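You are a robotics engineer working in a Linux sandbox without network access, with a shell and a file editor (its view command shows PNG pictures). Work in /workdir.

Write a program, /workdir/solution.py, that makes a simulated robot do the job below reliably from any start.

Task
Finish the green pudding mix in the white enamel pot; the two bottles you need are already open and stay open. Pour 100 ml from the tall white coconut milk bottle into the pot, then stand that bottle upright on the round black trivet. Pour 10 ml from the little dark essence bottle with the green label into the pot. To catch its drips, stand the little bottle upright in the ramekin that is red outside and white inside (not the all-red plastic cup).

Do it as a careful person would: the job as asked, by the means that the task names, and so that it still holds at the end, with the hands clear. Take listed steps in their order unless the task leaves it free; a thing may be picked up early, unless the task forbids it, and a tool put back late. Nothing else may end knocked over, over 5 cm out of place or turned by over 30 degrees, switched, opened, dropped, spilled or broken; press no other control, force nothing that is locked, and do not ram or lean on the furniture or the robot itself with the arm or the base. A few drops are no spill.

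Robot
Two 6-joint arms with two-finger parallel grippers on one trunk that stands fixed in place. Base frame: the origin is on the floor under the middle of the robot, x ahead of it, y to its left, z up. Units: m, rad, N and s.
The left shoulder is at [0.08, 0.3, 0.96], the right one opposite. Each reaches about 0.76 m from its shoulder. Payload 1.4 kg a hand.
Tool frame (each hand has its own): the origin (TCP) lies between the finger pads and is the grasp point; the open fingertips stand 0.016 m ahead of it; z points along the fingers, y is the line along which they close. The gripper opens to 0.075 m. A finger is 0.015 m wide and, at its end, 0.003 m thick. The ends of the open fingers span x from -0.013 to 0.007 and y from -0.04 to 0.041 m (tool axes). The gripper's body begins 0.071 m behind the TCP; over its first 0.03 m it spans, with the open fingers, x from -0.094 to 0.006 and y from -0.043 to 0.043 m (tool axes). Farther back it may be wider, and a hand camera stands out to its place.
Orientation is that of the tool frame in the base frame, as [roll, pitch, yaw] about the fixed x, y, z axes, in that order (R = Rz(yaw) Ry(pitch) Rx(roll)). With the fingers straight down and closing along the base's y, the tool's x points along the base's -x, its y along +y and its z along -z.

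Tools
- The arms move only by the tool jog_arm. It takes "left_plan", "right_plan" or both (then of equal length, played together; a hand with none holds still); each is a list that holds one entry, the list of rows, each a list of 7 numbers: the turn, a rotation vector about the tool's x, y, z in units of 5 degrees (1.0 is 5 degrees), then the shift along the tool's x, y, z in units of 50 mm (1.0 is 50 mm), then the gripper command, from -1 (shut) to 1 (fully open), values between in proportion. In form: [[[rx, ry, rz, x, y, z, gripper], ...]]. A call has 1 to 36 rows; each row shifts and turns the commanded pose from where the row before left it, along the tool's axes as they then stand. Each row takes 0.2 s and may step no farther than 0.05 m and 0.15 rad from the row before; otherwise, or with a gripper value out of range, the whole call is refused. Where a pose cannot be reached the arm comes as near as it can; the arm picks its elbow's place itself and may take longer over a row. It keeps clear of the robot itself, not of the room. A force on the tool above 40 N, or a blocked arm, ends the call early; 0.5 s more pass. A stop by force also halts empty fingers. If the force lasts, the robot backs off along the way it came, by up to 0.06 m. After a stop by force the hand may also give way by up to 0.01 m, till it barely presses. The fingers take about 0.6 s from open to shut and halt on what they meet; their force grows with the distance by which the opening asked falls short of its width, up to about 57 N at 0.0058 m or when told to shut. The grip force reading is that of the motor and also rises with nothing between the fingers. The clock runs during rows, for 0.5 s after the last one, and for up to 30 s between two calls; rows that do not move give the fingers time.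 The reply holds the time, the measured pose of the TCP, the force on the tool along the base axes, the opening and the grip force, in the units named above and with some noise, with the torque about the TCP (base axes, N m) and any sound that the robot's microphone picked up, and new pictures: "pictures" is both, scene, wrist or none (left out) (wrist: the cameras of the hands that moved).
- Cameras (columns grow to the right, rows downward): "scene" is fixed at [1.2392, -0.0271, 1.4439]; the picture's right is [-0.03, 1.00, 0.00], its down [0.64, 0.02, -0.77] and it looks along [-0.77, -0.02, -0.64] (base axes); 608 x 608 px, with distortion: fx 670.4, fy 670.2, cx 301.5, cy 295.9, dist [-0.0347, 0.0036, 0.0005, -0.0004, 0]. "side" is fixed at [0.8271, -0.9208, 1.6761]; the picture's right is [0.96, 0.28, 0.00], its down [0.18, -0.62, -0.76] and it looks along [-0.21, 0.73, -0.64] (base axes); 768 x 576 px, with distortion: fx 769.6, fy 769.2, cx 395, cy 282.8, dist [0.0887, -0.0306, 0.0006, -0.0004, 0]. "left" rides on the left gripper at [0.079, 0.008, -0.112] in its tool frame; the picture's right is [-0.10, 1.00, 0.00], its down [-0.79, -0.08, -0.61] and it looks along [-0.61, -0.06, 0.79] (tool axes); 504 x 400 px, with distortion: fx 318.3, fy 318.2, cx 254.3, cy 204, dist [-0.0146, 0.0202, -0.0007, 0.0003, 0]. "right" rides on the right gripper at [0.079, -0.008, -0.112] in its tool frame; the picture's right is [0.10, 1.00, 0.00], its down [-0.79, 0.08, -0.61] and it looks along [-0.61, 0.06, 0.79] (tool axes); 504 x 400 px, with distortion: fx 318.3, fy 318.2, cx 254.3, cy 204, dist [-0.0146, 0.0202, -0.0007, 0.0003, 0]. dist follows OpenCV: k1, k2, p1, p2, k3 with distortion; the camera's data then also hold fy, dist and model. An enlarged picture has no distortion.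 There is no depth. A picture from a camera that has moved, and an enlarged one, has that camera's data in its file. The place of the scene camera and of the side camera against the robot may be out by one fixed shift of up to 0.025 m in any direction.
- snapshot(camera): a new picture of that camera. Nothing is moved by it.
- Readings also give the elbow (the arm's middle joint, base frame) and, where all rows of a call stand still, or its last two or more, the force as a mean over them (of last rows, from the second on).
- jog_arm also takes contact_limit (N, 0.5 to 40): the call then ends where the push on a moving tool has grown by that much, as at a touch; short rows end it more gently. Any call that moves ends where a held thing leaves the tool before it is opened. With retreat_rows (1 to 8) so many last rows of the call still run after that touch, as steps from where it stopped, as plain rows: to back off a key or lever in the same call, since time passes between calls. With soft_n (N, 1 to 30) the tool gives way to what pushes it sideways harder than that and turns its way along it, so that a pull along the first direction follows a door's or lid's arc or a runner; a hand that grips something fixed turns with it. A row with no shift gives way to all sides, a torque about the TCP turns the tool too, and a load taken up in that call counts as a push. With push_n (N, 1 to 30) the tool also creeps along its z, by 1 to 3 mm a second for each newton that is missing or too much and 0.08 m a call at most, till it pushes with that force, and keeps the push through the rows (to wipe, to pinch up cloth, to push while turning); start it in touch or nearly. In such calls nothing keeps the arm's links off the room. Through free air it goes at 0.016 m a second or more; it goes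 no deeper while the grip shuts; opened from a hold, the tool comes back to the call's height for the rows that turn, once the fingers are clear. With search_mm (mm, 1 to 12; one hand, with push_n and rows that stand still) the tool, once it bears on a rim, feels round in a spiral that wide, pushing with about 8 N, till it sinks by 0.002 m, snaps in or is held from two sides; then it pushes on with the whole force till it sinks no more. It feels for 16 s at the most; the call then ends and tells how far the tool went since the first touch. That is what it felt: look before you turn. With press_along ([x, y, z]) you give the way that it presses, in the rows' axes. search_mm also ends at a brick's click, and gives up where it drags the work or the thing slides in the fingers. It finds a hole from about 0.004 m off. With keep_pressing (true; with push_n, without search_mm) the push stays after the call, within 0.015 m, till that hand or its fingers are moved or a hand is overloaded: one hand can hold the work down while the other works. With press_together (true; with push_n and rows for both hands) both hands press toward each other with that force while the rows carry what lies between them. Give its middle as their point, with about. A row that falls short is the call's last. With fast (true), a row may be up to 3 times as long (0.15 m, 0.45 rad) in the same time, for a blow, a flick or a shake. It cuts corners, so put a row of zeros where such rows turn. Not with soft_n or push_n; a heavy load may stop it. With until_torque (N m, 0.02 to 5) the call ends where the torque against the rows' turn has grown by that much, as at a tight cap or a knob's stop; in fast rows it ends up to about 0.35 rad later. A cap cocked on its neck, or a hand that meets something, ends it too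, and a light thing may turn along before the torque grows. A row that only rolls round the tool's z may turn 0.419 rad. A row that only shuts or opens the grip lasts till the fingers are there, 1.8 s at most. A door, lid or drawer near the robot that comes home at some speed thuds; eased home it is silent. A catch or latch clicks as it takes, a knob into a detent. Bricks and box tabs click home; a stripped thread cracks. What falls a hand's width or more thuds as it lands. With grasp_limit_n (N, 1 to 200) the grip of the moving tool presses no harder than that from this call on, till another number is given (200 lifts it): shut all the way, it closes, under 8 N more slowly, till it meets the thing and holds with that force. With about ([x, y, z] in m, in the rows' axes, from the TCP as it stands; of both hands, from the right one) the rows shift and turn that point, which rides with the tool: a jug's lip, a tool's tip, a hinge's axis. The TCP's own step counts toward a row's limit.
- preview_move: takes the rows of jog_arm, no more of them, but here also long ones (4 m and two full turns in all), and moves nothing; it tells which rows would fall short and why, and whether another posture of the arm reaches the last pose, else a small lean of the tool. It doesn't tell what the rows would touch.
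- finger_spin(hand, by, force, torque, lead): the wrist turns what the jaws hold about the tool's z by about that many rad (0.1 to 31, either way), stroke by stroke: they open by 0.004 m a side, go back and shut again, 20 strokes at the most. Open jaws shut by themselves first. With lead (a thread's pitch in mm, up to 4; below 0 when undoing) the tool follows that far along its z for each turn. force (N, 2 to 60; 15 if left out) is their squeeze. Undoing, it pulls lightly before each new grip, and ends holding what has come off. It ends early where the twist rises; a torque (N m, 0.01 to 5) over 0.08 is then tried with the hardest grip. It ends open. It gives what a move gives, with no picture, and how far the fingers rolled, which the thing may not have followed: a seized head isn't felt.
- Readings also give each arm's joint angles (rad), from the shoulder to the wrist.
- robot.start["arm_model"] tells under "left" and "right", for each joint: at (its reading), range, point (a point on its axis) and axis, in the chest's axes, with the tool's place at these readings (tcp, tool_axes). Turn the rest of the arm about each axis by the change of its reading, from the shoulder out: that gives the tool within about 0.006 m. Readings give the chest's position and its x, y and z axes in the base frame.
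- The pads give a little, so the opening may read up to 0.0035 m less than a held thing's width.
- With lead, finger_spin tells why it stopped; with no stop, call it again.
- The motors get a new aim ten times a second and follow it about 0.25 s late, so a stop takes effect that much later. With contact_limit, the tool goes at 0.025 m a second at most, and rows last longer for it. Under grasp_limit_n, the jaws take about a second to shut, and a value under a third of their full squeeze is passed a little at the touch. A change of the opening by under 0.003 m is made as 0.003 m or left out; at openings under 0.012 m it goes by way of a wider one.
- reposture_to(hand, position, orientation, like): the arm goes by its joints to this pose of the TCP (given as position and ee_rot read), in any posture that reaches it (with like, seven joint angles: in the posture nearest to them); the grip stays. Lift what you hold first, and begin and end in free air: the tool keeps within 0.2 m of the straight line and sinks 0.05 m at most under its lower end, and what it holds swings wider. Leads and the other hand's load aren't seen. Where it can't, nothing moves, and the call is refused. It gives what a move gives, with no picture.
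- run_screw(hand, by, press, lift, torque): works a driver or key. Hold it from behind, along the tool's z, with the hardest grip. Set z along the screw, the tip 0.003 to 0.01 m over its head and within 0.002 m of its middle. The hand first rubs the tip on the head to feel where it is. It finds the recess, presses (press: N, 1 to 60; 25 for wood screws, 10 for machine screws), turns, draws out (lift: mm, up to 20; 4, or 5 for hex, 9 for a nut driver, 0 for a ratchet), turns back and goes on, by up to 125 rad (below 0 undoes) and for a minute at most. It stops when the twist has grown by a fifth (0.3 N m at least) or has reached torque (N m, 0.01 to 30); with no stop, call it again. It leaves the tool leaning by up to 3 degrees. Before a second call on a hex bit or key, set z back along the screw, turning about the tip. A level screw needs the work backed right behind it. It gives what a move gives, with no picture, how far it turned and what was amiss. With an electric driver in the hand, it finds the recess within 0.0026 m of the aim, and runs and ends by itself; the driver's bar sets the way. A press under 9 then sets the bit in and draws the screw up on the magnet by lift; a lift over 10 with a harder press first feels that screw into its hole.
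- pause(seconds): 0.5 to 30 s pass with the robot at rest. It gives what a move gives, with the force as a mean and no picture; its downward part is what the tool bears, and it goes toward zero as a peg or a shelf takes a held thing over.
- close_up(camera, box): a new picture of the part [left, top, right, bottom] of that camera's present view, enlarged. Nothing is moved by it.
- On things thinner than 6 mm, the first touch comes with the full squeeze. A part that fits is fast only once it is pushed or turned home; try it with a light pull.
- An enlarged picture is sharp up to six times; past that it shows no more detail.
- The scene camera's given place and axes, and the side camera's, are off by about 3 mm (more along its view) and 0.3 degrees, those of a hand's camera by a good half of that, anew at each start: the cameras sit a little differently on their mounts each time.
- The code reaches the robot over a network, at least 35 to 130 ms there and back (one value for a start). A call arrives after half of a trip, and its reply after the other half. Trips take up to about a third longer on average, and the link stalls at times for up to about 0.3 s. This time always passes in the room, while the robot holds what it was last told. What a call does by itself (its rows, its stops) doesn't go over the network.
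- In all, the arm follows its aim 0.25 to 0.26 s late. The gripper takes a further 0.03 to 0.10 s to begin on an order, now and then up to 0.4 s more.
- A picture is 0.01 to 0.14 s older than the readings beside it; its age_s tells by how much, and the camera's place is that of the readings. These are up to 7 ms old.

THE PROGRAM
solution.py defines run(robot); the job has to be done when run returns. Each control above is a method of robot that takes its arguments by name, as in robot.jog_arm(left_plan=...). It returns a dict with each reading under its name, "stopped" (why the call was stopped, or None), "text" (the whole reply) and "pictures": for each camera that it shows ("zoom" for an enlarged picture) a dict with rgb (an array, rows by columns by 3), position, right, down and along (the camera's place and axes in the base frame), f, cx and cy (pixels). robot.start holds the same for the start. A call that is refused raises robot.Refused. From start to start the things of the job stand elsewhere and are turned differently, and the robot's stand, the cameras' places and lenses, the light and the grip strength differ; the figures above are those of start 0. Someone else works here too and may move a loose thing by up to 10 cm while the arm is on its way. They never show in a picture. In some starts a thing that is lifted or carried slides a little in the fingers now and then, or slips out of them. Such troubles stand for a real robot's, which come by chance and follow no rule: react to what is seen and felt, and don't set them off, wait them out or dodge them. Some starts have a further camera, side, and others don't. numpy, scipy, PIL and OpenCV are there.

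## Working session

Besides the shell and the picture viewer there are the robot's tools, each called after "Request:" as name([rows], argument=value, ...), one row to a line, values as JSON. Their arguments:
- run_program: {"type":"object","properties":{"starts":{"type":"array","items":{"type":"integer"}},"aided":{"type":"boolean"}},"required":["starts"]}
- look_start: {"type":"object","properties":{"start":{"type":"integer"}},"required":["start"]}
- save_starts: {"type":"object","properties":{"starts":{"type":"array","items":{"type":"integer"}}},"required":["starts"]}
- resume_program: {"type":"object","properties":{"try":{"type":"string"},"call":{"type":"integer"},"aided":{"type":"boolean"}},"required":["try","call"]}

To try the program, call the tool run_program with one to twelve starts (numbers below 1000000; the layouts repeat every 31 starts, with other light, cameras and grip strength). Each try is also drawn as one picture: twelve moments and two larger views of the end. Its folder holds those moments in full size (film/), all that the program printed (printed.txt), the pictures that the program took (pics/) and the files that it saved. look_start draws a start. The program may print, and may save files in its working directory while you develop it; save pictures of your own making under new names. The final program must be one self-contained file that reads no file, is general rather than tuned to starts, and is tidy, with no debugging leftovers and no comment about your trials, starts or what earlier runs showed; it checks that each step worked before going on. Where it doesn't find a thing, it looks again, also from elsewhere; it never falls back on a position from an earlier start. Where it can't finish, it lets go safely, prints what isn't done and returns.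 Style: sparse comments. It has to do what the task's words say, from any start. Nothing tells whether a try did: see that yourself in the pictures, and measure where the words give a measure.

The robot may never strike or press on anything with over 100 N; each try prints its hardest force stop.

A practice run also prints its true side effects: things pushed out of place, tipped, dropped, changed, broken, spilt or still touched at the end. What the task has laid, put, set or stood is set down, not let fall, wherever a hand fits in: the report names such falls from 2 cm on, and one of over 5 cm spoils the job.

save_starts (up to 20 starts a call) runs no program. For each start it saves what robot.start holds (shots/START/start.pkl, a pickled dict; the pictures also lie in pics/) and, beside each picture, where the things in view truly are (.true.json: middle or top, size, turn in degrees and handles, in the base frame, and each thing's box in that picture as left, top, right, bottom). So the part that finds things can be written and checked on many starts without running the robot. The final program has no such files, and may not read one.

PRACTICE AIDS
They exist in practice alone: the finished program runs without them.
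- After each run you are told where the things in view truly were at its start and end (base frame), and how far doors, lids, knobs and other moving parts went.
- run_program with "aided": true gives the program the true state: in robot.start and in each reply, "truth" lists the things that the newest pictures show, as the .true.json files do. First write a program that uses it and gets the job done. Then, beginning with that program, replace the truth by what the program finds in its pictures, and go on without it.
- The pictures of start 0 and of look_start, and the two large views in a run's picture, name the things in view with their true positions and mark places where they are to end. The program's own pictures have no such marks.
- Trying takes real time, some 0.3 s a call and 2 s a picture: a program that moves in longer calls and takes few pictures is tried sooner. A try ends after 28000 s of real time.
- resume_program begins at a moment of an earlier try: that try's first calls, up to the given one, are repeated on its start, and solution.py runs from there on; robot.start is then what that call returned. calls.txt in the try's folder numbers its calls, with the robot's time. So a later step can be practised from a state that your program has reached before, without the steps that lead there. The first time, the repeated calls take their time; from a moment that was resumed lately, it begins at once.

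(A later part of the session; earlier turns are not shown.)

```bash
cd /workdir && cat src/a_kin.py src/b_see.py
```

```text
from collections import namedtuple

import cv2
import numpy as np
from scipy import ndimage, optimize
from scipy.spatial.transform import Rotation

UP = np.array([0.0, 0.0, 1.0])
TABLE = 0.76
rad = np.radians
norm = np.linalg.norm


class Trouble(Exception):
    """A step did not work."""


class Upset(Trouble):
    """Something broke off an arm's move; the step can be taken up again."""

    def __init__(self, arm, reason):
        super().__init__(reason)
        self.arm = arm


def unit(v):
    v = np.asarray(v, float)
    return v / norm(v, axis=-1, keepdims=True)


def ramp(value, low, high):
    return np.clip((value - low) / (high - low), 0, 1)


def bearing(v):
    return np.arctan2(v[..., 1], v[..., 0])


def level(heading):
    return np.stack([np.cos(heading), np.sin(heading), 0 * heading], -1)


def turn(vector):
    return Rotation.from_rotvec(vector).as_matrix()


def turn_of(matrix):
    return Rotation.from_matrix(matrix).as_rotvec()


def tool_axes(heading, dip, roll=0.0):
    """Fingers along a compass heading, dipped below level, rolled about themselves."""
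    angles = np.stack(np.broadcast_arrays(heading, np.pi / 2 + dip, roll), -1)
    return Rotation.from_euler("ZYZ", angles.reshape(-1, 3)).as_matrix().reshape(angles.shape + (3,))


class Kinematics:
    """Closed-form model of one arm, with its lengths taken from the robot's arm_model."""

    LEAST_BEND = 0.255  # a straighter elbow wobbles

    def __init__(self, model, chest):
        self.used = [i for i, a in enumerate(model["axis"]) if norm(a) > 0.5]
        at = np.array(model["at"])[self.used]
        points = np.array(model["point"])[self.used] + chest
        axes = unit(np.array(model["axis"])[self.used])
        self.low, self.high = np.array(model["range"])[self.used].T
        self.rest = np.array([0, 0, 0, 0, np.pi / 2, 0])
        R, t = np.eye(3), np.zeros(3)
        P, A = [], []
        for point, axis, change in zip(points, axes, self.rest - at):
            P.append(R @ point + t)
            A.append(R @ axis)
            r = turn(axis * change)
            t, R = t + R @ (point - r @ point), R @ r
        tcp = R @ (np.array(model["tcp"]) + chest) + t
        self.sign = np.sign([A[0][2], 1, 1, 1, A[4][0], A[5][2]])
        self.base = np.array([P[0][0], P[0][1], P[1][2]])
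        self.inset = P[1][0] - P[0][0]
        self.upper = P[2][2] - P[1][2]
        self.fore = norm(P[3] - P[2])
        self.bend = np.arctan2(P[2][0] - P[3][0], P[3][2] - P[2][2])
        self.link = P[4][2] - P[3][2]
        self.hand = np.array([tcp[0] - P[5][0], 0.0, tcp[2] - P[4][2]])

    def chain(self, q):
        """Shoulder, elbow, pitch joint, wrist, TCP and the tool's axes for joint angles [..., 6]."""
        a = (np.asarray(q, float) - self.rest) * self.sign
        flat = a.reshape(-1, 6)
        out = level(flat[:, 0])
        pitch = np.cumsum(flat[:, 1:4], 1)
        joints = [self.base + self.inset * out]
        for length, angle in zip((self.upper, self.fore, self.link), (pitch - [0, self.bend, 0]).T):
            joints.append(joints[-1] + length * (np.sin(angle)[:, None] * out + np.cos(angle)[:, None] * UP))
        R = (Rotation.from_euler("ZYX", np.c_[flat[:, 0], pitch[:, 2], flat[:, 4]])
             * Rotation.from_euler("Z", flat[:, 5:6])).as_matrix()
        joints.append(joints[-1] + R @ self.hand)
        return np.stack(joints, 1).reshape(a.shape[:-1] + (5, 3)), R.reshape(a.shape[:-1] + (3, 3))

    def pose(self, q):
        joints, R = self.chain(q)
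        return joints[..., 4, :], R

    def slack(self, q):
        """How much farther the arm could stretch."""
        return self.span(self.LEAST_BEND) - self.span(q[..., 2] - self.bend)

    def span(self, elbow):
        return np.hypot(self.upper + self.fore * np.cos(elbow), self.fore * np.sin(elbow))

    def solve(self, p, R):
        """Joint angles for tool poses, and how far (rad) they stay from limits and from full stretch."""
        w = p - R @ self.hand - self.base
        yaw = bearing(w)
        c, s = np.cos(yaw), np.sin(yaw)
        ahead = c[..., None] * R[..., 0, :] + s[..., None] * R[..., 1, :]
        aside = c[..., None] * R[..., 1, :] - s[..., None] * R[..., 0, :]
        pitch = np.arctan2(ahead[..., 2], R[..., 2, 2]) % (2 * np.pi)
        swing = -np.arcsin(np.clip(aside[..., 2], -1, 1))
        roll = np.arctan2(aside[..., 0], aside[..., 1])
        x = np.hypot(w[..., 0], w[..., 1]) - self.inset - self.link * np.sin(pitch)
        z = w[..., 2] - self.link * np.cos(pitch)
        cosine = (x * x + z * z - self.upper ** 2 - self.fore ** 2) / (2 * self.upper * self.fore)
        elbow = np.arccos(np.clip(cosine, -1, 1))
        shoulder = np.arctan2(x, z) - np.arctan2(self.fore * np.sin(elbow), self.upper + self.fore * np.cos(elbow))
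        q = np.stack([yaw, shoulder, elbow + self.bend, pitch - shoulder - elbow - self.bend, swing, roll], -1)
        q = q * self.sign + self.rest
        room = np.minimum(q - self.low, self.high - q).min(-1)
        return q, np.minimum(room, elbow - self.LEAST_BEND + np.minimum(1 - cosine, 0))


def blur(image, sigma):
    return cv2.GaussianBlur(image, (0, 0), sigma)


class View:
    """One picture, freed of distortion, with the place and axes of its camera."""

    def __init__(self, picture, shift=0.0, shrink=1.0):
        rgb = np.asarray(picture["rgb"], np.float32)
        self.focal = np.array([picture["f"], picture.get("fy", picture["f"])], float)
        self.middle = np.array([picture["cx"], picture["cy"]], float)
        if "dist" in picture:
            K = np.array([[self.focal[0], 0, self.middle[0]], [0, self.focal[1], self.middle[1]], [0, 0, 1]])
            maps = cv2.initUndistortRectifyMap(K, np.array(picture["dist"], float), None, K, rgb.shape[1::-1], cv2.CV_32FC1)
            rgb = cv2.remap(rgb, *maps, cv2.INTER_CUBIC, borderMode=cv2.BORDER_REPLICATE).clip(0, 255)
        if shrink < 1:
            rgb = cv2.resize(rgb, None, fx=shrink, fy=shrink, interpolation=cv2.INTER_AREA)
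            self.focal, self.middle = self.focal * shrink, (self.middle + 0.5) * shrink - 0.5
        self.rgb, self.size = rgb, np.array(rgb.shape[1::-1])
        self.log = blur(np.log(rgb + 15), 0.7)
        self.eye = np.array(picture["position"], float) + shift
        self.axes = np.array([picture["right"], picture["down"], picture["along"]], float)
        self.free = np.ones(rgb.shape[:2], np.uint8)
        self.cache = {}

    def project(self, points):
        d = (points - self.eye) @ self.axes.T
        return self.middle + self.focal * d[..., :2] / np.maximum(d[..., 2:], 1e-3)

    def scale(self, point):
        """Pixels to the metre at a point."""
        return self.focal[0] / max((point - self.eye) @ self.axes[2], 0.02)

    def hide_balls(self, middles, radii):
        for middle, radius in zip(middles, radii):
            if (middle - self.eye) @ self.axes[2] > 2 * radius:
                cv2.circle(self.free, self.project(middle).astype(int).tolist(), int(radius * self.scale(middle)), 0, -1)

    def hide_hull(self, points):
        cv2.fillConvexPoly(self.free, cv2.convexHull(self.project(points).astype(np.int32)), 0)

    def pick(self, image, uv):
        u, v = np.moveaxis(np.clip(uv + 0.5, 0, self.size - 1).astype(int), -1, 0)
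        return image[v, u]

    def shows(self, uv, unhidden=True):
        return ((uv > 1) & (uv < self.size - 2)).all(-1) & (self.pick(self.free, uv) >= unhidden)

    @staticmethod
    def sample(image, uv):
        at = [uv[..., 1], uv[..., 0]]
        return np.stack([ndimage.map_coordinates(image[..., i], at, order=1, mode="nearest") for i in range(3)], -1)

    def edges(self, sigma):
        """Cosine and sine of twice the edge direction, fading out on faint edges."""
        if sigma not in self.cache:
            gx, gy = (cv2.Sobel(self.log, cv2.CV_32F, *order, scale=1 / 8) for order in ((1, 0), (0, 1)))
            xx, yy, xy = (gx * gx).mean(2), (gy * gy).mean(2), (gx * gy).mean(2)
            self.cache[sigma] = blur(np.dstack([xx - yy, 2 * xy]) / (xx + yy + 0.04 ** 2)[..., None], sigma)
        return self.cache[sigma]

    def colours(self):
        """How far each pixel is of each colour that the things are known by."""
        if "colours" not in self.cache:
            rgb = blur(self.rgb, 0.8) + 3
            some = rgb[(self.free > 0) | (self.free.mean() < 0.1)][::7]
            bright = some[some.min(1) >= np.percentile(some.min(1), 88)]
            rgb = rgb / np.median(bright / bright.mean(1, keepdims=True), 0)
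            r, g, b = np.moveaxis(rgb / rgb.mean(2, keepdims=True), 2, 0)
            light = rgb.mean(2) / np.median(some.mean(1))
            plain = ramp(np.maximum(np.maximum(r, g), b) - np.minimum(np.minimum(r, g), b), 0.4, 0.22)
            self.cache["colours"] = {
                "white": plain * ramp(light, 0.3, 1.2),
                "black": plain * ramp(light, 1.0, 0.6),
                "dark": ramp(light, 0.8, 0.4),
                "red": ramp(r - g, 0.5, 1.2),
                "pink": ramp(r - g, 0.15, 0.3) * ramp(b - g, -0.05, 0.03) * ramp(light, 0.5, 1.1),
                "mint": ramp(np.minimum(g - r, 1.5 * (b - r)), 0.15, 0.3) * ramp(light, 0.4, 1.0),
                "label": np.maximum(ramp(g - b, 0.15, 0.45) * ramp(g - r, -0.15, 0), ramp(light, 0.35, 0.15))}
        return self.cache["colours"]


class Shape:
    """A round thing: its outline as (radius, height) and the circles on it that show as edges.

    Paint gives colours with the spots that have them; sure is the score from which it counts as seen.
    """

    def __init__(self, name, outline, rings, paint, pitch, sure):
        self.name, self.outline, self.paint, self.pitch, self.sure = name, np.array(outline), paint, pitch, sure
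        self.radius, self.height = self.outline.max(0)
        heights = np.linspace(0.6 * self.radius, self.height - 0.01, 6)
        self.balls = heights, np.interp(heights, *self.outline.T[::-1])
        rows = []
        for (r0, z0), (r1, z1) in zip(outline, outline[1:]):
            count = round(np.hypot(r1 - r0, z1 - z0) / pitch) if z1 > z0 else 0
            for t in (np.arange(count) + 0.5) / max(count, 1):
                rows += [(r0 + t * (r1 - r0), z0 + t * (z1 - z0), (r1 - r0) / (z1 - z0), 0, side) for side in (-1, 1)]
        for r, z, slope in rings:
            around = np.linspace(0, 2 * np.pi, max(12, round(2 * np.pi * r / pitch)), endpoint=False)
            rows += [(r, z, slope, angle + 0.1, 0) for angle in around]
        self.r, self.z, self.slope, self.angle, self.side = np.array(rows).T

    @staticmethod
    def frame(view, foot, axis):
        high = ((view.eye - foot) * axis).sum(-1, keepdims=True)
        flat = view.eye - foot - high * axis
        far = norm(flat, axis=-1, keepdims=True)
        return np.stack([flat / far, np.cross(axis, flat / far), axis + 0 * flat], -2), far, high

    def contour(self, view, foot, axis=UP):
        """Pixels, normals and visibility of the edges that the thing shows in these poses."""
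        frame, far, high = self.frame(view, foot, axis)
        limit = (self.r + self.slope * (high - self.z)) / far
        ring = self.side == 0
        cos = np.where(ring, np.cos(self.angle), np.clip(limit, -1, 1))
        sin = np.where(ring, np.sin(self.angle), self.side * np.sqrt(1 - cos * cos))
        seen = np.where(ring, cos > np.minimum(limit, self.r / far), np.abs(limit) < 0.8)
        points = np.stack([self.r * cos, self.r * sin, self.z + 0 * cos], -1) @ frame + foot[..., None, :]
        along = np.stack([np.where(ring, -sin, self.slope * cos), np.where(ring, cos, self.slope * sin), ~ring + 0 * cos], -1)
        uv = view.project(points)
        normal = unit(np.cross(points - view.eye, along @ frame) @ view.axes[:2].T + 1e-12)
        return uv, normal, seen, seen & view.shows(uv)

    def edge_score(self, view, foot, axis, sigma):
        uv, n, seen, shown = self.contour(view, foot, axis)
        edges = view.pick(view.edges(sigma), uv)
        match = edges[..., 0] * (n[..., 0] ** 2 - n[..., 1] ** 2) + edges[..., 1] * 2 * n[..., 0] * n[..., 1]
        return (match * shown).sum(-1) / np.maximum(shown.sum(-1), 0.6 * seen.sum(-1))

    def paint_score(self, view, foot, axis):
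        frame = self.frame(view, foot, axis)[0]
        scores = []
        for colour, spots, angles in self.paint:
            local = np.array([(r * np.cos(a), r * np.sin(a), z) for r, z in spots for a in rad(angles)])
            uv = view.project(local @ frame + foot[..., None, :])
            scores.append(np.where(view.shows(uv), view.pick(view.colours()[colour], uv), 0.4).mean(-1))
        return np.prod(np.array(scores) + 0.02, 0) ** (1 / len(scores))

    def score(self, view, foot, axis=UP, sigma=0.8):
        return self.edge_score(view, foot, axis, sigma) * (0.2 + 0.8 * self.paint_score(view, foot, axis))

    def search(self, view, near, span, spread=(0.05, 0.05, 0.004, 1e-4), count=5):
        """The likeliest standing places as (score, foot, axis), within span (depth, side, height) of a point."""
        frame = self.frame(view, near, UP)[0]
        step = max(self.radius / 12, 2.5 / view.scale(near), max(span) / 150, (np.prod(span) / 1500) ** (1 / 3))
        lines = [step * np.arange(-round(half / step), round(half / step) + 1) for half in span]
        grid = np.stack(np.meshgrid(*lines, indexing="ij"), -1)
        feet = near + grid.reshape(-1, 3) @ frame
        rough = np.where(view.shows(view.project(feet + UP * self.height / 2), False), self.paint_score(view, feet, UP), 0)
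        hopeful = np.argsort(-rough)[:5000]
        merit = np.zeros(grid.shape[:3])
        merit.flat[hopeful] = self.score(view, feet[hopeful], UP, round(0.7 * step * view.scale(near), 1))
        peaks = np.flatnonzero((merit == ndimage.maximum_filter(merit, 5)) & (merit > 0))
        found = [self.fit(view, feet[i], spread, 1.5 * step + spread[3] * self.height / 3)
                 for i in peaks[np.argsort(-merit.flat[peaks])[:count]]]
        return sorted(((self.score(view, *pose), *pose) for pose in found), key=lambda hit: -hit[0])

    def fit(self, view, foot, spread, reach):
        """Draws a guessed place onto the edges near it; spread is its doubt in depth, side, height and lean."""
        frame = self.frame(view, foot, UP)[0]
        doubt = np.array([*spread, spread[3]])
        middle = foot + UP * self.height / 2

        def poses(x):
            leaning = unit(UP + (x * doubt)[..., 3:] @ frame[:2])
            return middle + (x * doubt)[..., :3] @ frame - leaning * self.height / 2, leaning

        x = np.zeros(5)
        for width in np.geomspace(max(2.5, reach * view.scale(middle)), 1.5, 6):
            uv, normal, _, shown = self.contour(view, *poses(x + np.vstack([np.zeros(5), 1e-3 * np.eye(5)])))
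            keep = shown[0]
            if keep.sum() < 10:
                break
            uv, normal = uv[:, keep], normal[0, keep]
            steps = np.linspace(-1.5 * width, 1.5 * width, 2 * int(2 * width) + 3)
            strip = view.sample(view.log, uv[0, :, None] + steps[:, None] * normal[:, None])
            slope = norm(np.gradient(strip, steps, axis=1), axis=2)
            peak = (slope[:, 1:-1] >= slope[:, :-2]) & (slope[:, 1:-1] > slope[:, 2:])
            merit = peak * slope[:, 1:-1] / (slope[:, 1:-1] + 0.06) * np.exp(-0.5 * (steps[1:-1] / width) ** 2)
            best, rows = merit.argmax(1), np.arange(len(merit))
            a, b, c = (slope[rows, best + i] for i in range(3))
            offset = steps[best + 1] + (steps[1] - steps[0]) * np.clip((c - a) / (2 * (2 * b - a - c) + 1e-9), -0.5, 0.5)
            jacobian = ((uv[1:] - uv[0]) * normal).sum(-1).T / 1e-3
            change = np.zeros(5)
            for _ in range(4):
                miss = (offset - jacobian @ change) / (0.5 * width)
                weight = merit[rows, best] / (1 + miss ** 2) / width ** 2
                change = np.linalg.solve(jacobian.T * weight @ jacobian + np.eye(5), jacobian.T * weight @ offset - x)
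            x += change
        return poses(x)


OPEN = -50
FRONT, BACK, AROUND = range(-60, 61, 30), range(120, 241, 30), range(0, 360, 30)
MILK = Shape("milk bottle",
             [(0.034, 0.005), (0.034, 0.122), (0.029, 0.14), (0.016, 0.175), (0.016, 0.198)],
             [(0.0335, 0.003, 0), (0.02, 0.18, -0.5), (0.0165, 0.181, 0), (0.016, 0.198, OPEN)],
             [("white", [(0.034, 0.015), (0.034, 0.06), (0.034, 0.11)], FRONT),
              ("white", [(0.029, 0.14), (0.021, 0.16)], FRONT)], 0.006, 0.42)
ESSENCE = Shape("essence bottle",
                [(0.0175, 0.004), (0.0175, 0.055), (0.01, 0.07)],
                [(0.0168, 0.001, 0), (0.0175, 0.01, 0), (0.0172, 0.0555, OPEN), (0.012, 0.0738, OPEN)],
                [("label", [(0.0175, 0.015), (0.0175, 0.032), (0.0175, 0.05)], FRONT)], 0.004, 0.3)
POT = Shape("pot",
            [(0.096, 0.008), (0.102, 0.07)],
            [(0.0955, 0.004, 0.1), (0.1068, 0.09, OPEN), (0.1032, 0.09, OPEN)],
            [("mint", [(0.03, 0.045), (0.07, 0.045)], BACK), ("white", [(0.1, 0.07)], BACK)], 0.014, 0.33)
RAMEKIN = Shape("ramekin",
                [(0.043, 0.002), (0.0435, 0.034), (0.045, 0.042)],
                [(0.0428, 0.0005, 0), (0.043, 0.046, OPEN)],
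                [("red", [(0.044, 0.015), (0.044, 0.03)], FRONT), ("white", [(0.038, 0.035), (0.037, 0.025)], BACK)], 0.006, 0.36)
TRIVET = Shape("trivet",
               [(0.09, 0.01), (0.09, 0.018)],
               [(0.0895, 0.015, OPEN), (0.081, 0.015, OPEN)],
               [("black", [(0.085, 0.017)], AROUND), ("dark", [(0.03, 0.017), (0.06, 0.017)], AROUND)], 0.012, 0.3)
MOULD = Shape("mould",
              [(0.078, 0.005), (0.097, 0.065), (0.104, 0.071)],
              [(0.102, 0.071, OPEN)],
              [("pink", [(0.09, 0.06), (0.08, 0.04)], BACK), ("pink", [(0.1, 0.069), (0.095, 0.06)], FRONT)], 0.012, 0.27)
THINGS = [POT, MILK, RAMEKIN, TRIVET, MOULD, ESSENCE]
PAIRS = [{MILK, TRIVET}, {ESSENCE, RAMEKIN}]
```

```bash
cd /workdir && cat src/c_arm.py src/d_room.py
```

```text
class Grip(namedtuple("Grip", "shape dip height ahead")):
    """A bottle in the fingers: their dip when it stands, and where their line meets its axis."""

    @property
    def axis(self):
        return -np.array([np.cos(self.dip), 0, np.sin(self.dip)])

    def point(self, height):
        """A point of the bottle's axis, in the tool frame."""
        return UP * self.ahead + np.multiply.outer(height - self.height, self.axis)

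    def overhang(self):
        """How far the bottle's mouth stands ahead of the fingers' front edge, which the stream has to pass."""
        x, _, z = self.point(self.shape.height)
        return z - np.interp(x, [-0.075, -0.053, -0.034, -0.016], [-0.048, -0.037, -0.021, -0.001])

    def pose(self, foot, heading, back=0.0, up=0.0, dip=0.0):
        """The tool's pose for a bottle standing at foot, or one drawn back, raised and dipped from there."""
        R = tool_axes(heading, self.dip + dip)
        return foot + UP * (self.height + up) - R[..., 2] * (self.ahead + back), R


class Label:
    """Follows the print on a held bottle in the hand's pictures, which tells how it has slid and turned in the fingers."""

    def __init__(self, view, grip):
        self.first = grip
        radius, top = grip.shape.outline[1]
        self.sigma = radius * view.scale(grip.point(grip.height)) / 45
        around, z = map(np.ravel, np.meshgrid(rad(np.arange(-46, 47, 2)), np.arange(0.011, top - 0.002, radius / 28)))
        ring = rad(np.arange(0, 360, 2))
        collar = np.broadcast_arrays(grip.shape.r[-1] - 0.0018, ring, grip.shape.z[-1])
        self.spots, self.x = np.hstack([[radius + 0 * z, around, z], collar]), np.array([*grip[1:], 0, 0])
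        pattern = self.sample(view, self.contrast(view), self.x)
        boldest = np.argsort(-np.abs(pattern))[:1000]
        self.spots, self.pattern = self.spots[:, boldest], pattern[boldest]

    def contrast(self, view):
        return np.tanh((blur(view.log[..., 1], self.sigma) - blur(view.log[..., 1], 3 * self.sigma)) / 0.06)

    def sample(self, view, image, x, every=1):
        """The image at the label's spots, for x = dip, height, ahead, offset along the jaws and spin."""
        dip, height, ahead, offset, spin = np.moveaxis(x, -1, 0)[..., None]
        radius, around, z = self.spots[:, ::every]
        out, up = radius * np.cos(around + spin), z - height
        uv = view.project(np.stack([out * np.sin(dip) - up * np.cos(dip), offset + radius * np.sin(around + spin),
                                    ahead - out * np.cos(dip) - up * np.sin(dip)], -1))
        return ndimage.map_coordinates(image, [uv[..., 1], uv[..., 0]], order=1) * view.shows(uv)

    def track(self, view):
        """The grip as it is now, or None if the print is not found."""
        image = self.contrast(view)

        def misfit(x):
            return np.r_[2 * (self.sample(view, image, x) - self.pattern), (x - self.x) / [0.15, 0.01, 0.005, 0.0005, 0.02]]

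        def fit(x):
            return optimize.least_squares(misfit, x, loss="soft_l1", x_scale=[0.02, 0.001, 0.001, 0.001, 0.02], max_nfev=20).x

        def match(x):
            return unit(self.sample(view, image, x) + 1e-9) @ unit(self.pattern)

        x = fit(self.x)
        if match(x) < 0.85:
            lines = rad(np.arange(-12, 25, 6)), np.arange(-0.012, 0.028, self.first.shape.radius / 18), np.arange(-0.012, 0.013, 0.006)
            guesses = self.x + np.stack(np.meshgrid(*lines, 0, rad(np.arange(-12, 13, 3))), -1).reshape(-1, 5)
            merits = self.sample(view, image, guesses, 5) @ self.pattern[::5]
            x = max([x, *map(fit, guesses[np.argsort(-merits)[:6]])], key=match)
        if match(x) > 0.65:
            self.x = x
            return Grip(self.first.shape, *x[:3])


class Arm:
    """Moves one soft arm along joint paths, making up for friction and for the sag under a load."""

    FRICTION = np.array([0.0025, 0.007, 0.007, 0.0055, 0.0036, 0.0036])
    STIFFNESS = np.array([80.0, 80.0, 80.0, 10.0, 10.0, 10.0])
    OPEN = 0.075
    HEAVY = 0.17
    # Balls (x, y, z, radius) that fill the hand; those of a finger count y from its pad.
    FINGER = np.array([(-0.003, 0, 0.005, 0.011), (-0.012, 0.002, -0.028, 0.02), (-0.008, 0.006, -0.062, 0.02),
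                       (-0.045, 0.006, -0.058, 0.022), (-0.078, 0.006, -0.068, 0.02)])
    BODY = np.array([(-0.044, 0, -0.1, 0.055), (-0.044, 0, -0.15, 0.045), (0.04, 0, -0.115, 0.015), (0.086, 0, -0.12, 0.015)])

    def __init__(self, robot, side):
        self.robot, self.side = robot, side
        self.kin = Kinematics(robot.start["arm_model"][side], np.array(robot.start["chest position"]))
        self.bias = np.eye(3)  # turn from the tool's axes as read to the true ones
        self.droop = 0.0  # how much lower the hand truly is than read
        self.trim, self.way = np.zeros(6), np.zeros(6)
        self.opening, self.grip, self.label, self.mass = self.OPEN, None, None, 0.0
        self.read(robot.start)
        self.aim, self.goal = self.kin.pose(self.q), self.q

    def read(self, reply):
        R = Rotation.from_euler("xyz", reply[self.side + "_ee_rot"]).as_matrix()
        self.q = self.kin.solve(np.array(reply[self.side + "_position"]), R)[0]
        self.width, self.time = reply[self.side + "_width"], reply["time_s"]

    def pose(self, q=None):
        p, R = self.kin.pose(self.q if q is None else q)
        return p, R @ self.bias

    def solve(self, p, R):
        return self.kin.solve(p, R @ self.bias.T)

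    def held(self, q=None):
        """Foot and axis of the bottle in the hand."""
        p, R = self.pose(q)
        return p + R @ self.grip.point(0.0), R @ self.grip.axis

    def tilt(self, q=None):
        return np.arccos(self.held(q)[1][..., 2])

    def balls(self, q, grip=None):
        """Middles and radii of balls that fill the arm and the bottle in its hand."""
        joints, R = self.kin.chain(q)
        finger = self.FINGER + [0, grip.shape.radius if grip else self.OPEN / 2, 0, 0]
        hand = [self.BODY, finger, finger * [1, -1, 1, 1]]
        if grip:
            hand.append(np.c_[grip.point(grip.shape.balls[0]), grip.shape.balls[1]])
        hand = np.vstack(hand)
        along = np.r_[np.linspace(0.4, 2, 9), 3]
        links = np.maximum(0, 1 - np.abs(along[:, None] - np.arange(5))) @ joints
        middles = joints[..., 4:, :] + hand[:, :3] @ np.swapaxes(R @ self.bias, -1, -2)
        return np.concatenate([middles, links], -2), np.r_[hand[:, 3], np.full(len(along), 0.045)]

    def sag(self, q, grip):
        """How far each joint gives for a kilogram of bottle."""
        p, R = self.kin.pose(q[..., None, :] + np.vstack([np.zeros(6), 1e-4 * np.eye(6)]))
        z = (p + R @ (grip.point(0.35 * grip.shape.height) if grip else np.zeros(3)))[..., 2]
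        return -9.81 * (z[..., 1:] - z[..., :1]) / 1e-4 / self.STIFFNESS

    def lag(self, q, grip, mass):
        """How far the TCP hangs under its command."""
        return norm(self.kin.pose(q - mass * self.sag(q, grip))[0] - self.kin.pose(q)[0], axis=-1)

    def rows_to(self, q):
        p, R = self.kin.pose(q)
        shift, spin = p - self.aim[0], turn_of(self.aim[1].T @ R)
        count = int(max(norm(shift) / 0.048, norm(spin) / 0.145)) + 1
        rows = [[*spin / count / rad(5), *shift @ self.aim[1] @ turn(spin * i / count) / count / 0.05] for i in range(count)]
        self.aim = p, R
        return rows

    def send(self, rows, **options):
        for first in range(0, len(rows), 36):
            plan = [[*map(float, row), 2 * self.opening / self.OPEN - 1] for row in rows[first:first + 36]]
            reply = self.robot.jog_arm(**{self.side + "_plan": [plan]}, **options)
            self.read(reply)
            slipped = self.grip and self.width < self.grip.shape.radius
            if slipped:
                self.grip, self.mass = None, 0.0
            if reply["stopped"]:
                # The robot now aims at where it stopped, and has since sunk under its load.
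                self.aim = self.kin.pose(self.q - 0.8 * self.mass * self.sag(self.q, self.grip))
                self.goal, self.way = self.q, np.zeros(6)
            if slipped or reply["stopped"]:
                raise Upset(self, "the bottle slipped out of the fingers" if slipped else reply["stopped"])
        return reply

    def look(self, in_tool_frame=False):
        """What the hand's camera shows, with the gripper blanked out."""
        view = View(self.send([[0.0] * 6], pictures="wrist")["pictures"][self.side])
        p, R = self.kin.pose(self.q)
        view.eye, view.axes = (view.eye - p) @ R, view.axes @ R
        pad = self.width / 2 - 0.001
        finger = np.array([(0.008, pad, 0.018), (-0.014, pad, 0.018), (0.008, pad + 0.006, 0.018), (-0.094, pad, -0.05),
                           (0.008, pad, -0.07), (0.008, pad + 0.028, -0.06)])
        body = np.array([(x, y, z) for x in (-0.094, 0.008) for y in (-0.06, 0.06) for z in (-0.1, -0.064)])
        for part in (finger, finger * [1, -1, 1], body):
            view.hide_hull(part)
        if not in_tool_frame:
            p, R = self.pose()
            view.eye, view.axes = p + R @ view.eye, view.axes @ R.T
        return view

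    def check_grip(self):
        self.grip = self.label.track(self.look(in_tool_frame=True)) or self.grip

    def loose(self):
        """Whether the bottle has slid so far that it wants a new grip."""
        now, first = self.grip, self.label.first
        return (any(np.abs(np.subtract(now[1:], first[1:])) > [rad(10), 0.01, 0.008])
                or now.overhang() < min(first.overhang() - 0.003, -0.001))

    def wait(self, seconds):
        self.send([[0.0] * 6] * max(1, round(seconds / 0.2)))

    def set_opening(self, opening):
        self.opening = opening
        self.wait(0.8)

    def command(self, goal):
        """The joint angles to ask for, and by how much they lead the goal for friction and load."""
        lead = self.FRICTION * self.way - self.mass * self.sag(goal, self.grip)
        aim = np.clip(goal + lead + self.trim, self.kin.low + 0.01, self.kin.high - 0.01)
        return aim + max(0, self.kin.bend + self.kin.LEAST_BEND - aim[2]) * np.array([0, -0.5, 1, -0.5, 0, 0]), lead

    def follow(self, path, pace=1.0, mass=None, wait=0.2, free=True):
        """Runs along a path of joint angles, while the load changes to mass. Free: nothing is touched at its end."""
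        path = np.vstack([self.goal, path])
        p, R = self.kin.pose(path)
        steps = np.maximum(norm(np.diff(p, axis=0), axis=1) / 0.03, norm(np.diff(R, axis=0), axis=(1, 2)) / 0.13)
        effort = np.r_[0, np.cumsum(steps + 1e-9)]
        t = np.linspace(0, 1, int(effort[-1] / pace) + 3)[1:]
        t = t * t * (3 - 2 * t)
        goals = np.transpose([np.interp(t * effort[-1], effort, joint) for joint in path.T])
        masses = self.mass + t * (0.0 if mass is None else mass - self.mass)
        rows = []
        for goal, self.mass in zip(goals, masses):
            self.way, self.goal = np.clip(self.way + (goal - self.goal) / 0.002, -1, 1), goal
            aim, lead = self.command(goal)
            rows += self.rows_to(aim)
        rows += [[0.0] * 6] * round(wait / 0.2)
        sliding = free & (np.abs(self.way) > 0.99)
        if self.mass > self.HEAVY:
            # Ease off till friction helps to bear the load, or the robot takes its sag for a blocked arm.
            self.way[1:4] = 0.98 * np.sign(self.sag(goal, self.grip)[1:4])
            rows += [[0.0] * 6] + self.rows_to(self.command(goal)[0])
        self.send(rows)
        self.trim = np.where(sliding, np.clip(aim - lead - self.q, -0.03, 0.03), self.trim)
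        self.goal = np.where(sliding, aim - lead - self.trim, goal)

    def settle(self, q, tolerance):
        """Corrects what is left of a move, unless the load is such that the arm would stick and jump."""
        for _ in range(2):
            if self.mass < self.HEAVY and norm(self.pose(q)[0] - self.pose()[0]) > tolerance:
                self.goal = self.q
                self.follow(q)

    def line(self, p, R=None, tolerance=1.0, **how):
        p0, R0 = self.pose()
        t = np.linspace(0, 1, 9)[1:, None]
        path = self.solve(p0 + t * (p - p0), R0 @ turn(t * turn_of(R0.T @ (R0 if R is None else R))))[0]
        self.follow(path, **how)
        self.settle(path[-1], tolerance)

    def weigh(self):
        """Takes what the lift has left in the trim to be the bottle's own weight."""
        sag, weight = self.sag(self.q, self.grip), self.FRICTION ** -2
        more = max(-self.mass, -(weight * sag) @ self.trim / ((weight * sag) @ sag))
        self.mass, self.trim = self.mass + more, self.trim + more * sag


class Room:
    """Where the things stand, and what the cameras show of them."""

    BEAM = np.array([0.17, 0.42, 0.86])  # front, end and top of the beam that bears the arms
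    MIDDLE = np.array([0.55, 0.05, TABLE])

    def __init__(self, robot, arms):
        self.robot, self.arms = robot, arms
        self.cameras = {name: View(picture) for name, picture in robot.start["pictures"].items() if name in ("scene", "side")}
        self.places, self.mistakes, self.handle = {}, {}, None

    def view(self, camera, middle=None, size=None, detail=np.inf):
        """A new picture from a fixed camera, or a close-up of so wide a field, with the arms blanked out."""
        whole = self.cameras[camera]
        if middle is None:
            picture, shrink = self.robot.snapshot(camera=camera)["pictures"][camera], 1.0
        else:
            width = int(np.clip(size * whole.scale(middle), 60, whole.size.min()))
            corner = np.clip(whole.project(middle) - width / 2, 0, whole.size - width).astype(int).tolist()
            picture = self.robot.close_up(camera=camera, box=corner + [at + width for at in corner])["pictures"]["zoom"]
            shrink = detail * whole.focal[0] / (picture["f"] * whole.scale(middle))
        view = View(picture, whole.eye - picture["position"], shrink)
        for arm in self.arms:
            middles, radii = arm.balls(arm.q, arm.grip)
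            view.hide_balls(middles, radii + 0.008)
        return view

    def align(self, shape, foot):
        """Shifts the fixed cameras, and so all that they have shown, till a thing stands where a hand has seen it."""
        by = (foot - self.places[shape]) * [1, 1, 0]
        for view in self.cameras.values():
            view.eye = view.eye + by
        self.places = {thing: at + by for thing, at in self.places.items()}

    def inspect(self, shape, foot, doubt=0.004):
        """Score and foot of a thing in the close-up of each fixed camera that has it in its field."""
        seen, middle = {}, foot + UP * shape.height / 2
        for camera, whole in self.cameras.items():
            if whole.shows(whole.project(middle)):
                view = self.view(camera, middle, 2.6 * max(shape.radius, shape.height / 2) + 0.06, 1000 + 4 / shape.pitch)
                hits = shape.search(view, foot, (0.01 + doubt, 0.01 + doubt, 0), (0.03, 0.03, doubt, 1e-4), 3)
                if hits and hits[0][0] > 0.5 * shape.sure:
                    seen[camera] = hits[0][:2]
        return seen

    def refine(self, shape):
        """The place of a thing, made more exact by close-ups."""
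        foot = self.places[shape]
        hits = [[hit] for hit in self.inspect(shape, foot).values() if hit[0] > shape.sure]
        self.places[shape] = np.r_[agree(hits, foot)[1][:2], foot[2]]
        return self.places[shape]

    def candidates(self, shape, views):
        """Places where the thing may stand, best first; one that two views agree on counts for both."""
        known = shape in self.places
        near, span = (self.places[shape], 0.15) if known else (self.MIDDLE, 0.48)
        hits = [[hit for hit in shape.search(view, near, (span, span, 0), (0.05, 0.05, 0.004 if known else 0.012, 1e-4))
                 if self.vacant(shape, hit[1])] for view in views]
        places = []
        for _, foot, _ in sorted(sum(hits, []), key=lambda hit: -hit[0]):
            if all(norm(foot - other) > 0.02 for _, other in places):
                places.append(agree(hits, foot))
        return sorted(places, key=lambda place: -place[0])

    def vacant(self, shape, foot):
        taken = [(at, other.radius) for other, at in self.places.items() if other is not shape and {shape, other} not in PAIRS]
        return all(norm((foot - at)[:2]) > 0.8 * radius for at, radius in taken + self.mistakes.get(shape, []))

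    def find(self, shape, views):
        """Confirms or corrects the place of a thing, and tells whether it was seen."""
        best = shape.sure, None
        for score, foot in self.candidates(shape, views)[:3]:
            if score < 0.55 * shape.sure or best[0] > 1.6 * shape.sure:
                break
            if best[1] is None and shape in self.places and norm((foot - self.places[shape])[:2]) < 0.008:
                return True
            if score < 2.2 * shape.sure:
                score, foot = agree([[hit] for hit in self.inspect(shape, foot).values()], foot)
            if score > best[0]:
                best = score, foot
        if best[1] is not None:
            self.places[shape] = np.r_[best[1][:2], self.places[shape][2] if shape in self.places else TABLE]
            if shape is POT:
                self.find_handle(views)
        return best[1] is not None

    def find_handle(self, views):
        angles = rad(np.arange(0, 360, 5))
        outline = [(0.146, 0), (0.142, 9), (0.142, -9), (0.13, 17), (0.13, -17), (0.115, 20), (0.115, -20)]
        points = self.places[POT] + 0.082 * UP + np.array([r * level(angles + rad(a)) for r, a in outline])
        dark = 0.0
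        for view in views:
            uv = view.project(points)
            dark = dark + np.where(view.shows(uv), view.pick(view.colours()["dark"], uv), 0.4).sum(0)
        self.handle = angles[dark.argmax()]

    def update(self, shapes=None):
        """Looks for things with the fixed cameras, by default for all that stand, and returns those seen."""
        held = [arm.grip.shape for arm in self.arms if arm.grip]
        views = [self.view(camera) for camera in self.cameras]
        return [shape for shape in shapes or THINGS if shape not in held and self.find(shape, views)]

    def level_cameras(self):
        """Takes out the cameras' offsets in height and from each other, by the pot's known size."""
        feet = {camera: foot for camera, (score, foot) in self.inspect(POT, self.places[POT], 0.025).items() if score > POT.sure}
        if feet:
            mean = np.mean(list(feet.values()), 0)
            self.places[POT] = np.r_[mean[:2], TABLE]
            for camera, view in self.cameras.items():
                view.eye = view.eye + self.places[POT] - feet.get(camera, mean)

    def clearance(self, arm, q, grip=None, skip=()):
        """The least gap between the arm, with what it holds, and the table, the beam and the things."""
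        middles, radii = arm.balls(q, grip)
        x, y, z = np.moveaxis(middles, -1, 0)
        blocks = [(np.maximum(x - self.BEAM[0], np.abs(y) - self.BEAM[1]), z - self.BEAM[2])]
        posts = [(foot, shape.radius, shape.height) for shape, foot in self.places.items() if shape not in skip]
        if POT in self.places:
            posts.append((self.places[POT], 0.107, 0.092))
        if self.handle is not None:
            posts.append((self.places[POT] + 0.115 * level(self.handle), 0.042, 0.088))
        blocks += [(np.hypot(x - foot[0], y - foot[1]) - radius, z - foot[2] - height) for foot, radius, height in posts]
        gap = z - TABLE + 0.008
        for beside, above in blocks:
            outside = np.hypot(np.maximum(beside, 0), np.maximum(above, 0))
            gap = np.minimum(gap, outside + np.minimum(np.maximum(beside, above), 0))
        return (gap - radii).min(-1)

    def hidden_level(self, arm, q, grip):
        """The share of the cameras' view of the level in the pot that the arm would take."""
        middles, radii = arm.balls(q, grip)
        seen, whole = 0.0, 1e-9
        for view in self.cameras.values():
            points = wall(self.places[POT], view, rad(np.arange(-50, 51, 10)), np.array([0.046]))[0]
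            rays = unit(view.eye - points)
            worth = view.shows(view.project(points)) * (view.scale(points[5]) * norm(rays[5, :2])) ** 2
            off = middles[..., None, :] - points
            miss = np.sqrt(np.maximum((off * off).sum(-1) - (off * rays).sum(-1) ** 2, 0)) - radii[:, None]
            seen, whole = seen + ramp(miss.min(-2), 0, 0.02) @ worth, whole + worth.sum()
        return 1 - seen / whole


def agree(hits, foot):
    """The summed score and the mean foot of each view's best hit near a foot."""
    near = [[hit for hit in some if norm(hit[1] - foot) < 0.025][:1] for some in hits]
    scores, feet = map(np.array, zip((1e-6, foot), *(hit[:2] for hit in sum(near, []))))
    return scores.sum(), np.average(feet, 0, scores ** 2)


def wall(pot, view, angles, heights):
    """Points [height, angle] of the pot's inner wall, on the side that faces away from the camera."""
    around = level(bearing(pot - view.eye) + angles)
    return pot + (0.0928 + 0.085 * heights)[:, None, None] * around + heights[:, None, None] * UP
```

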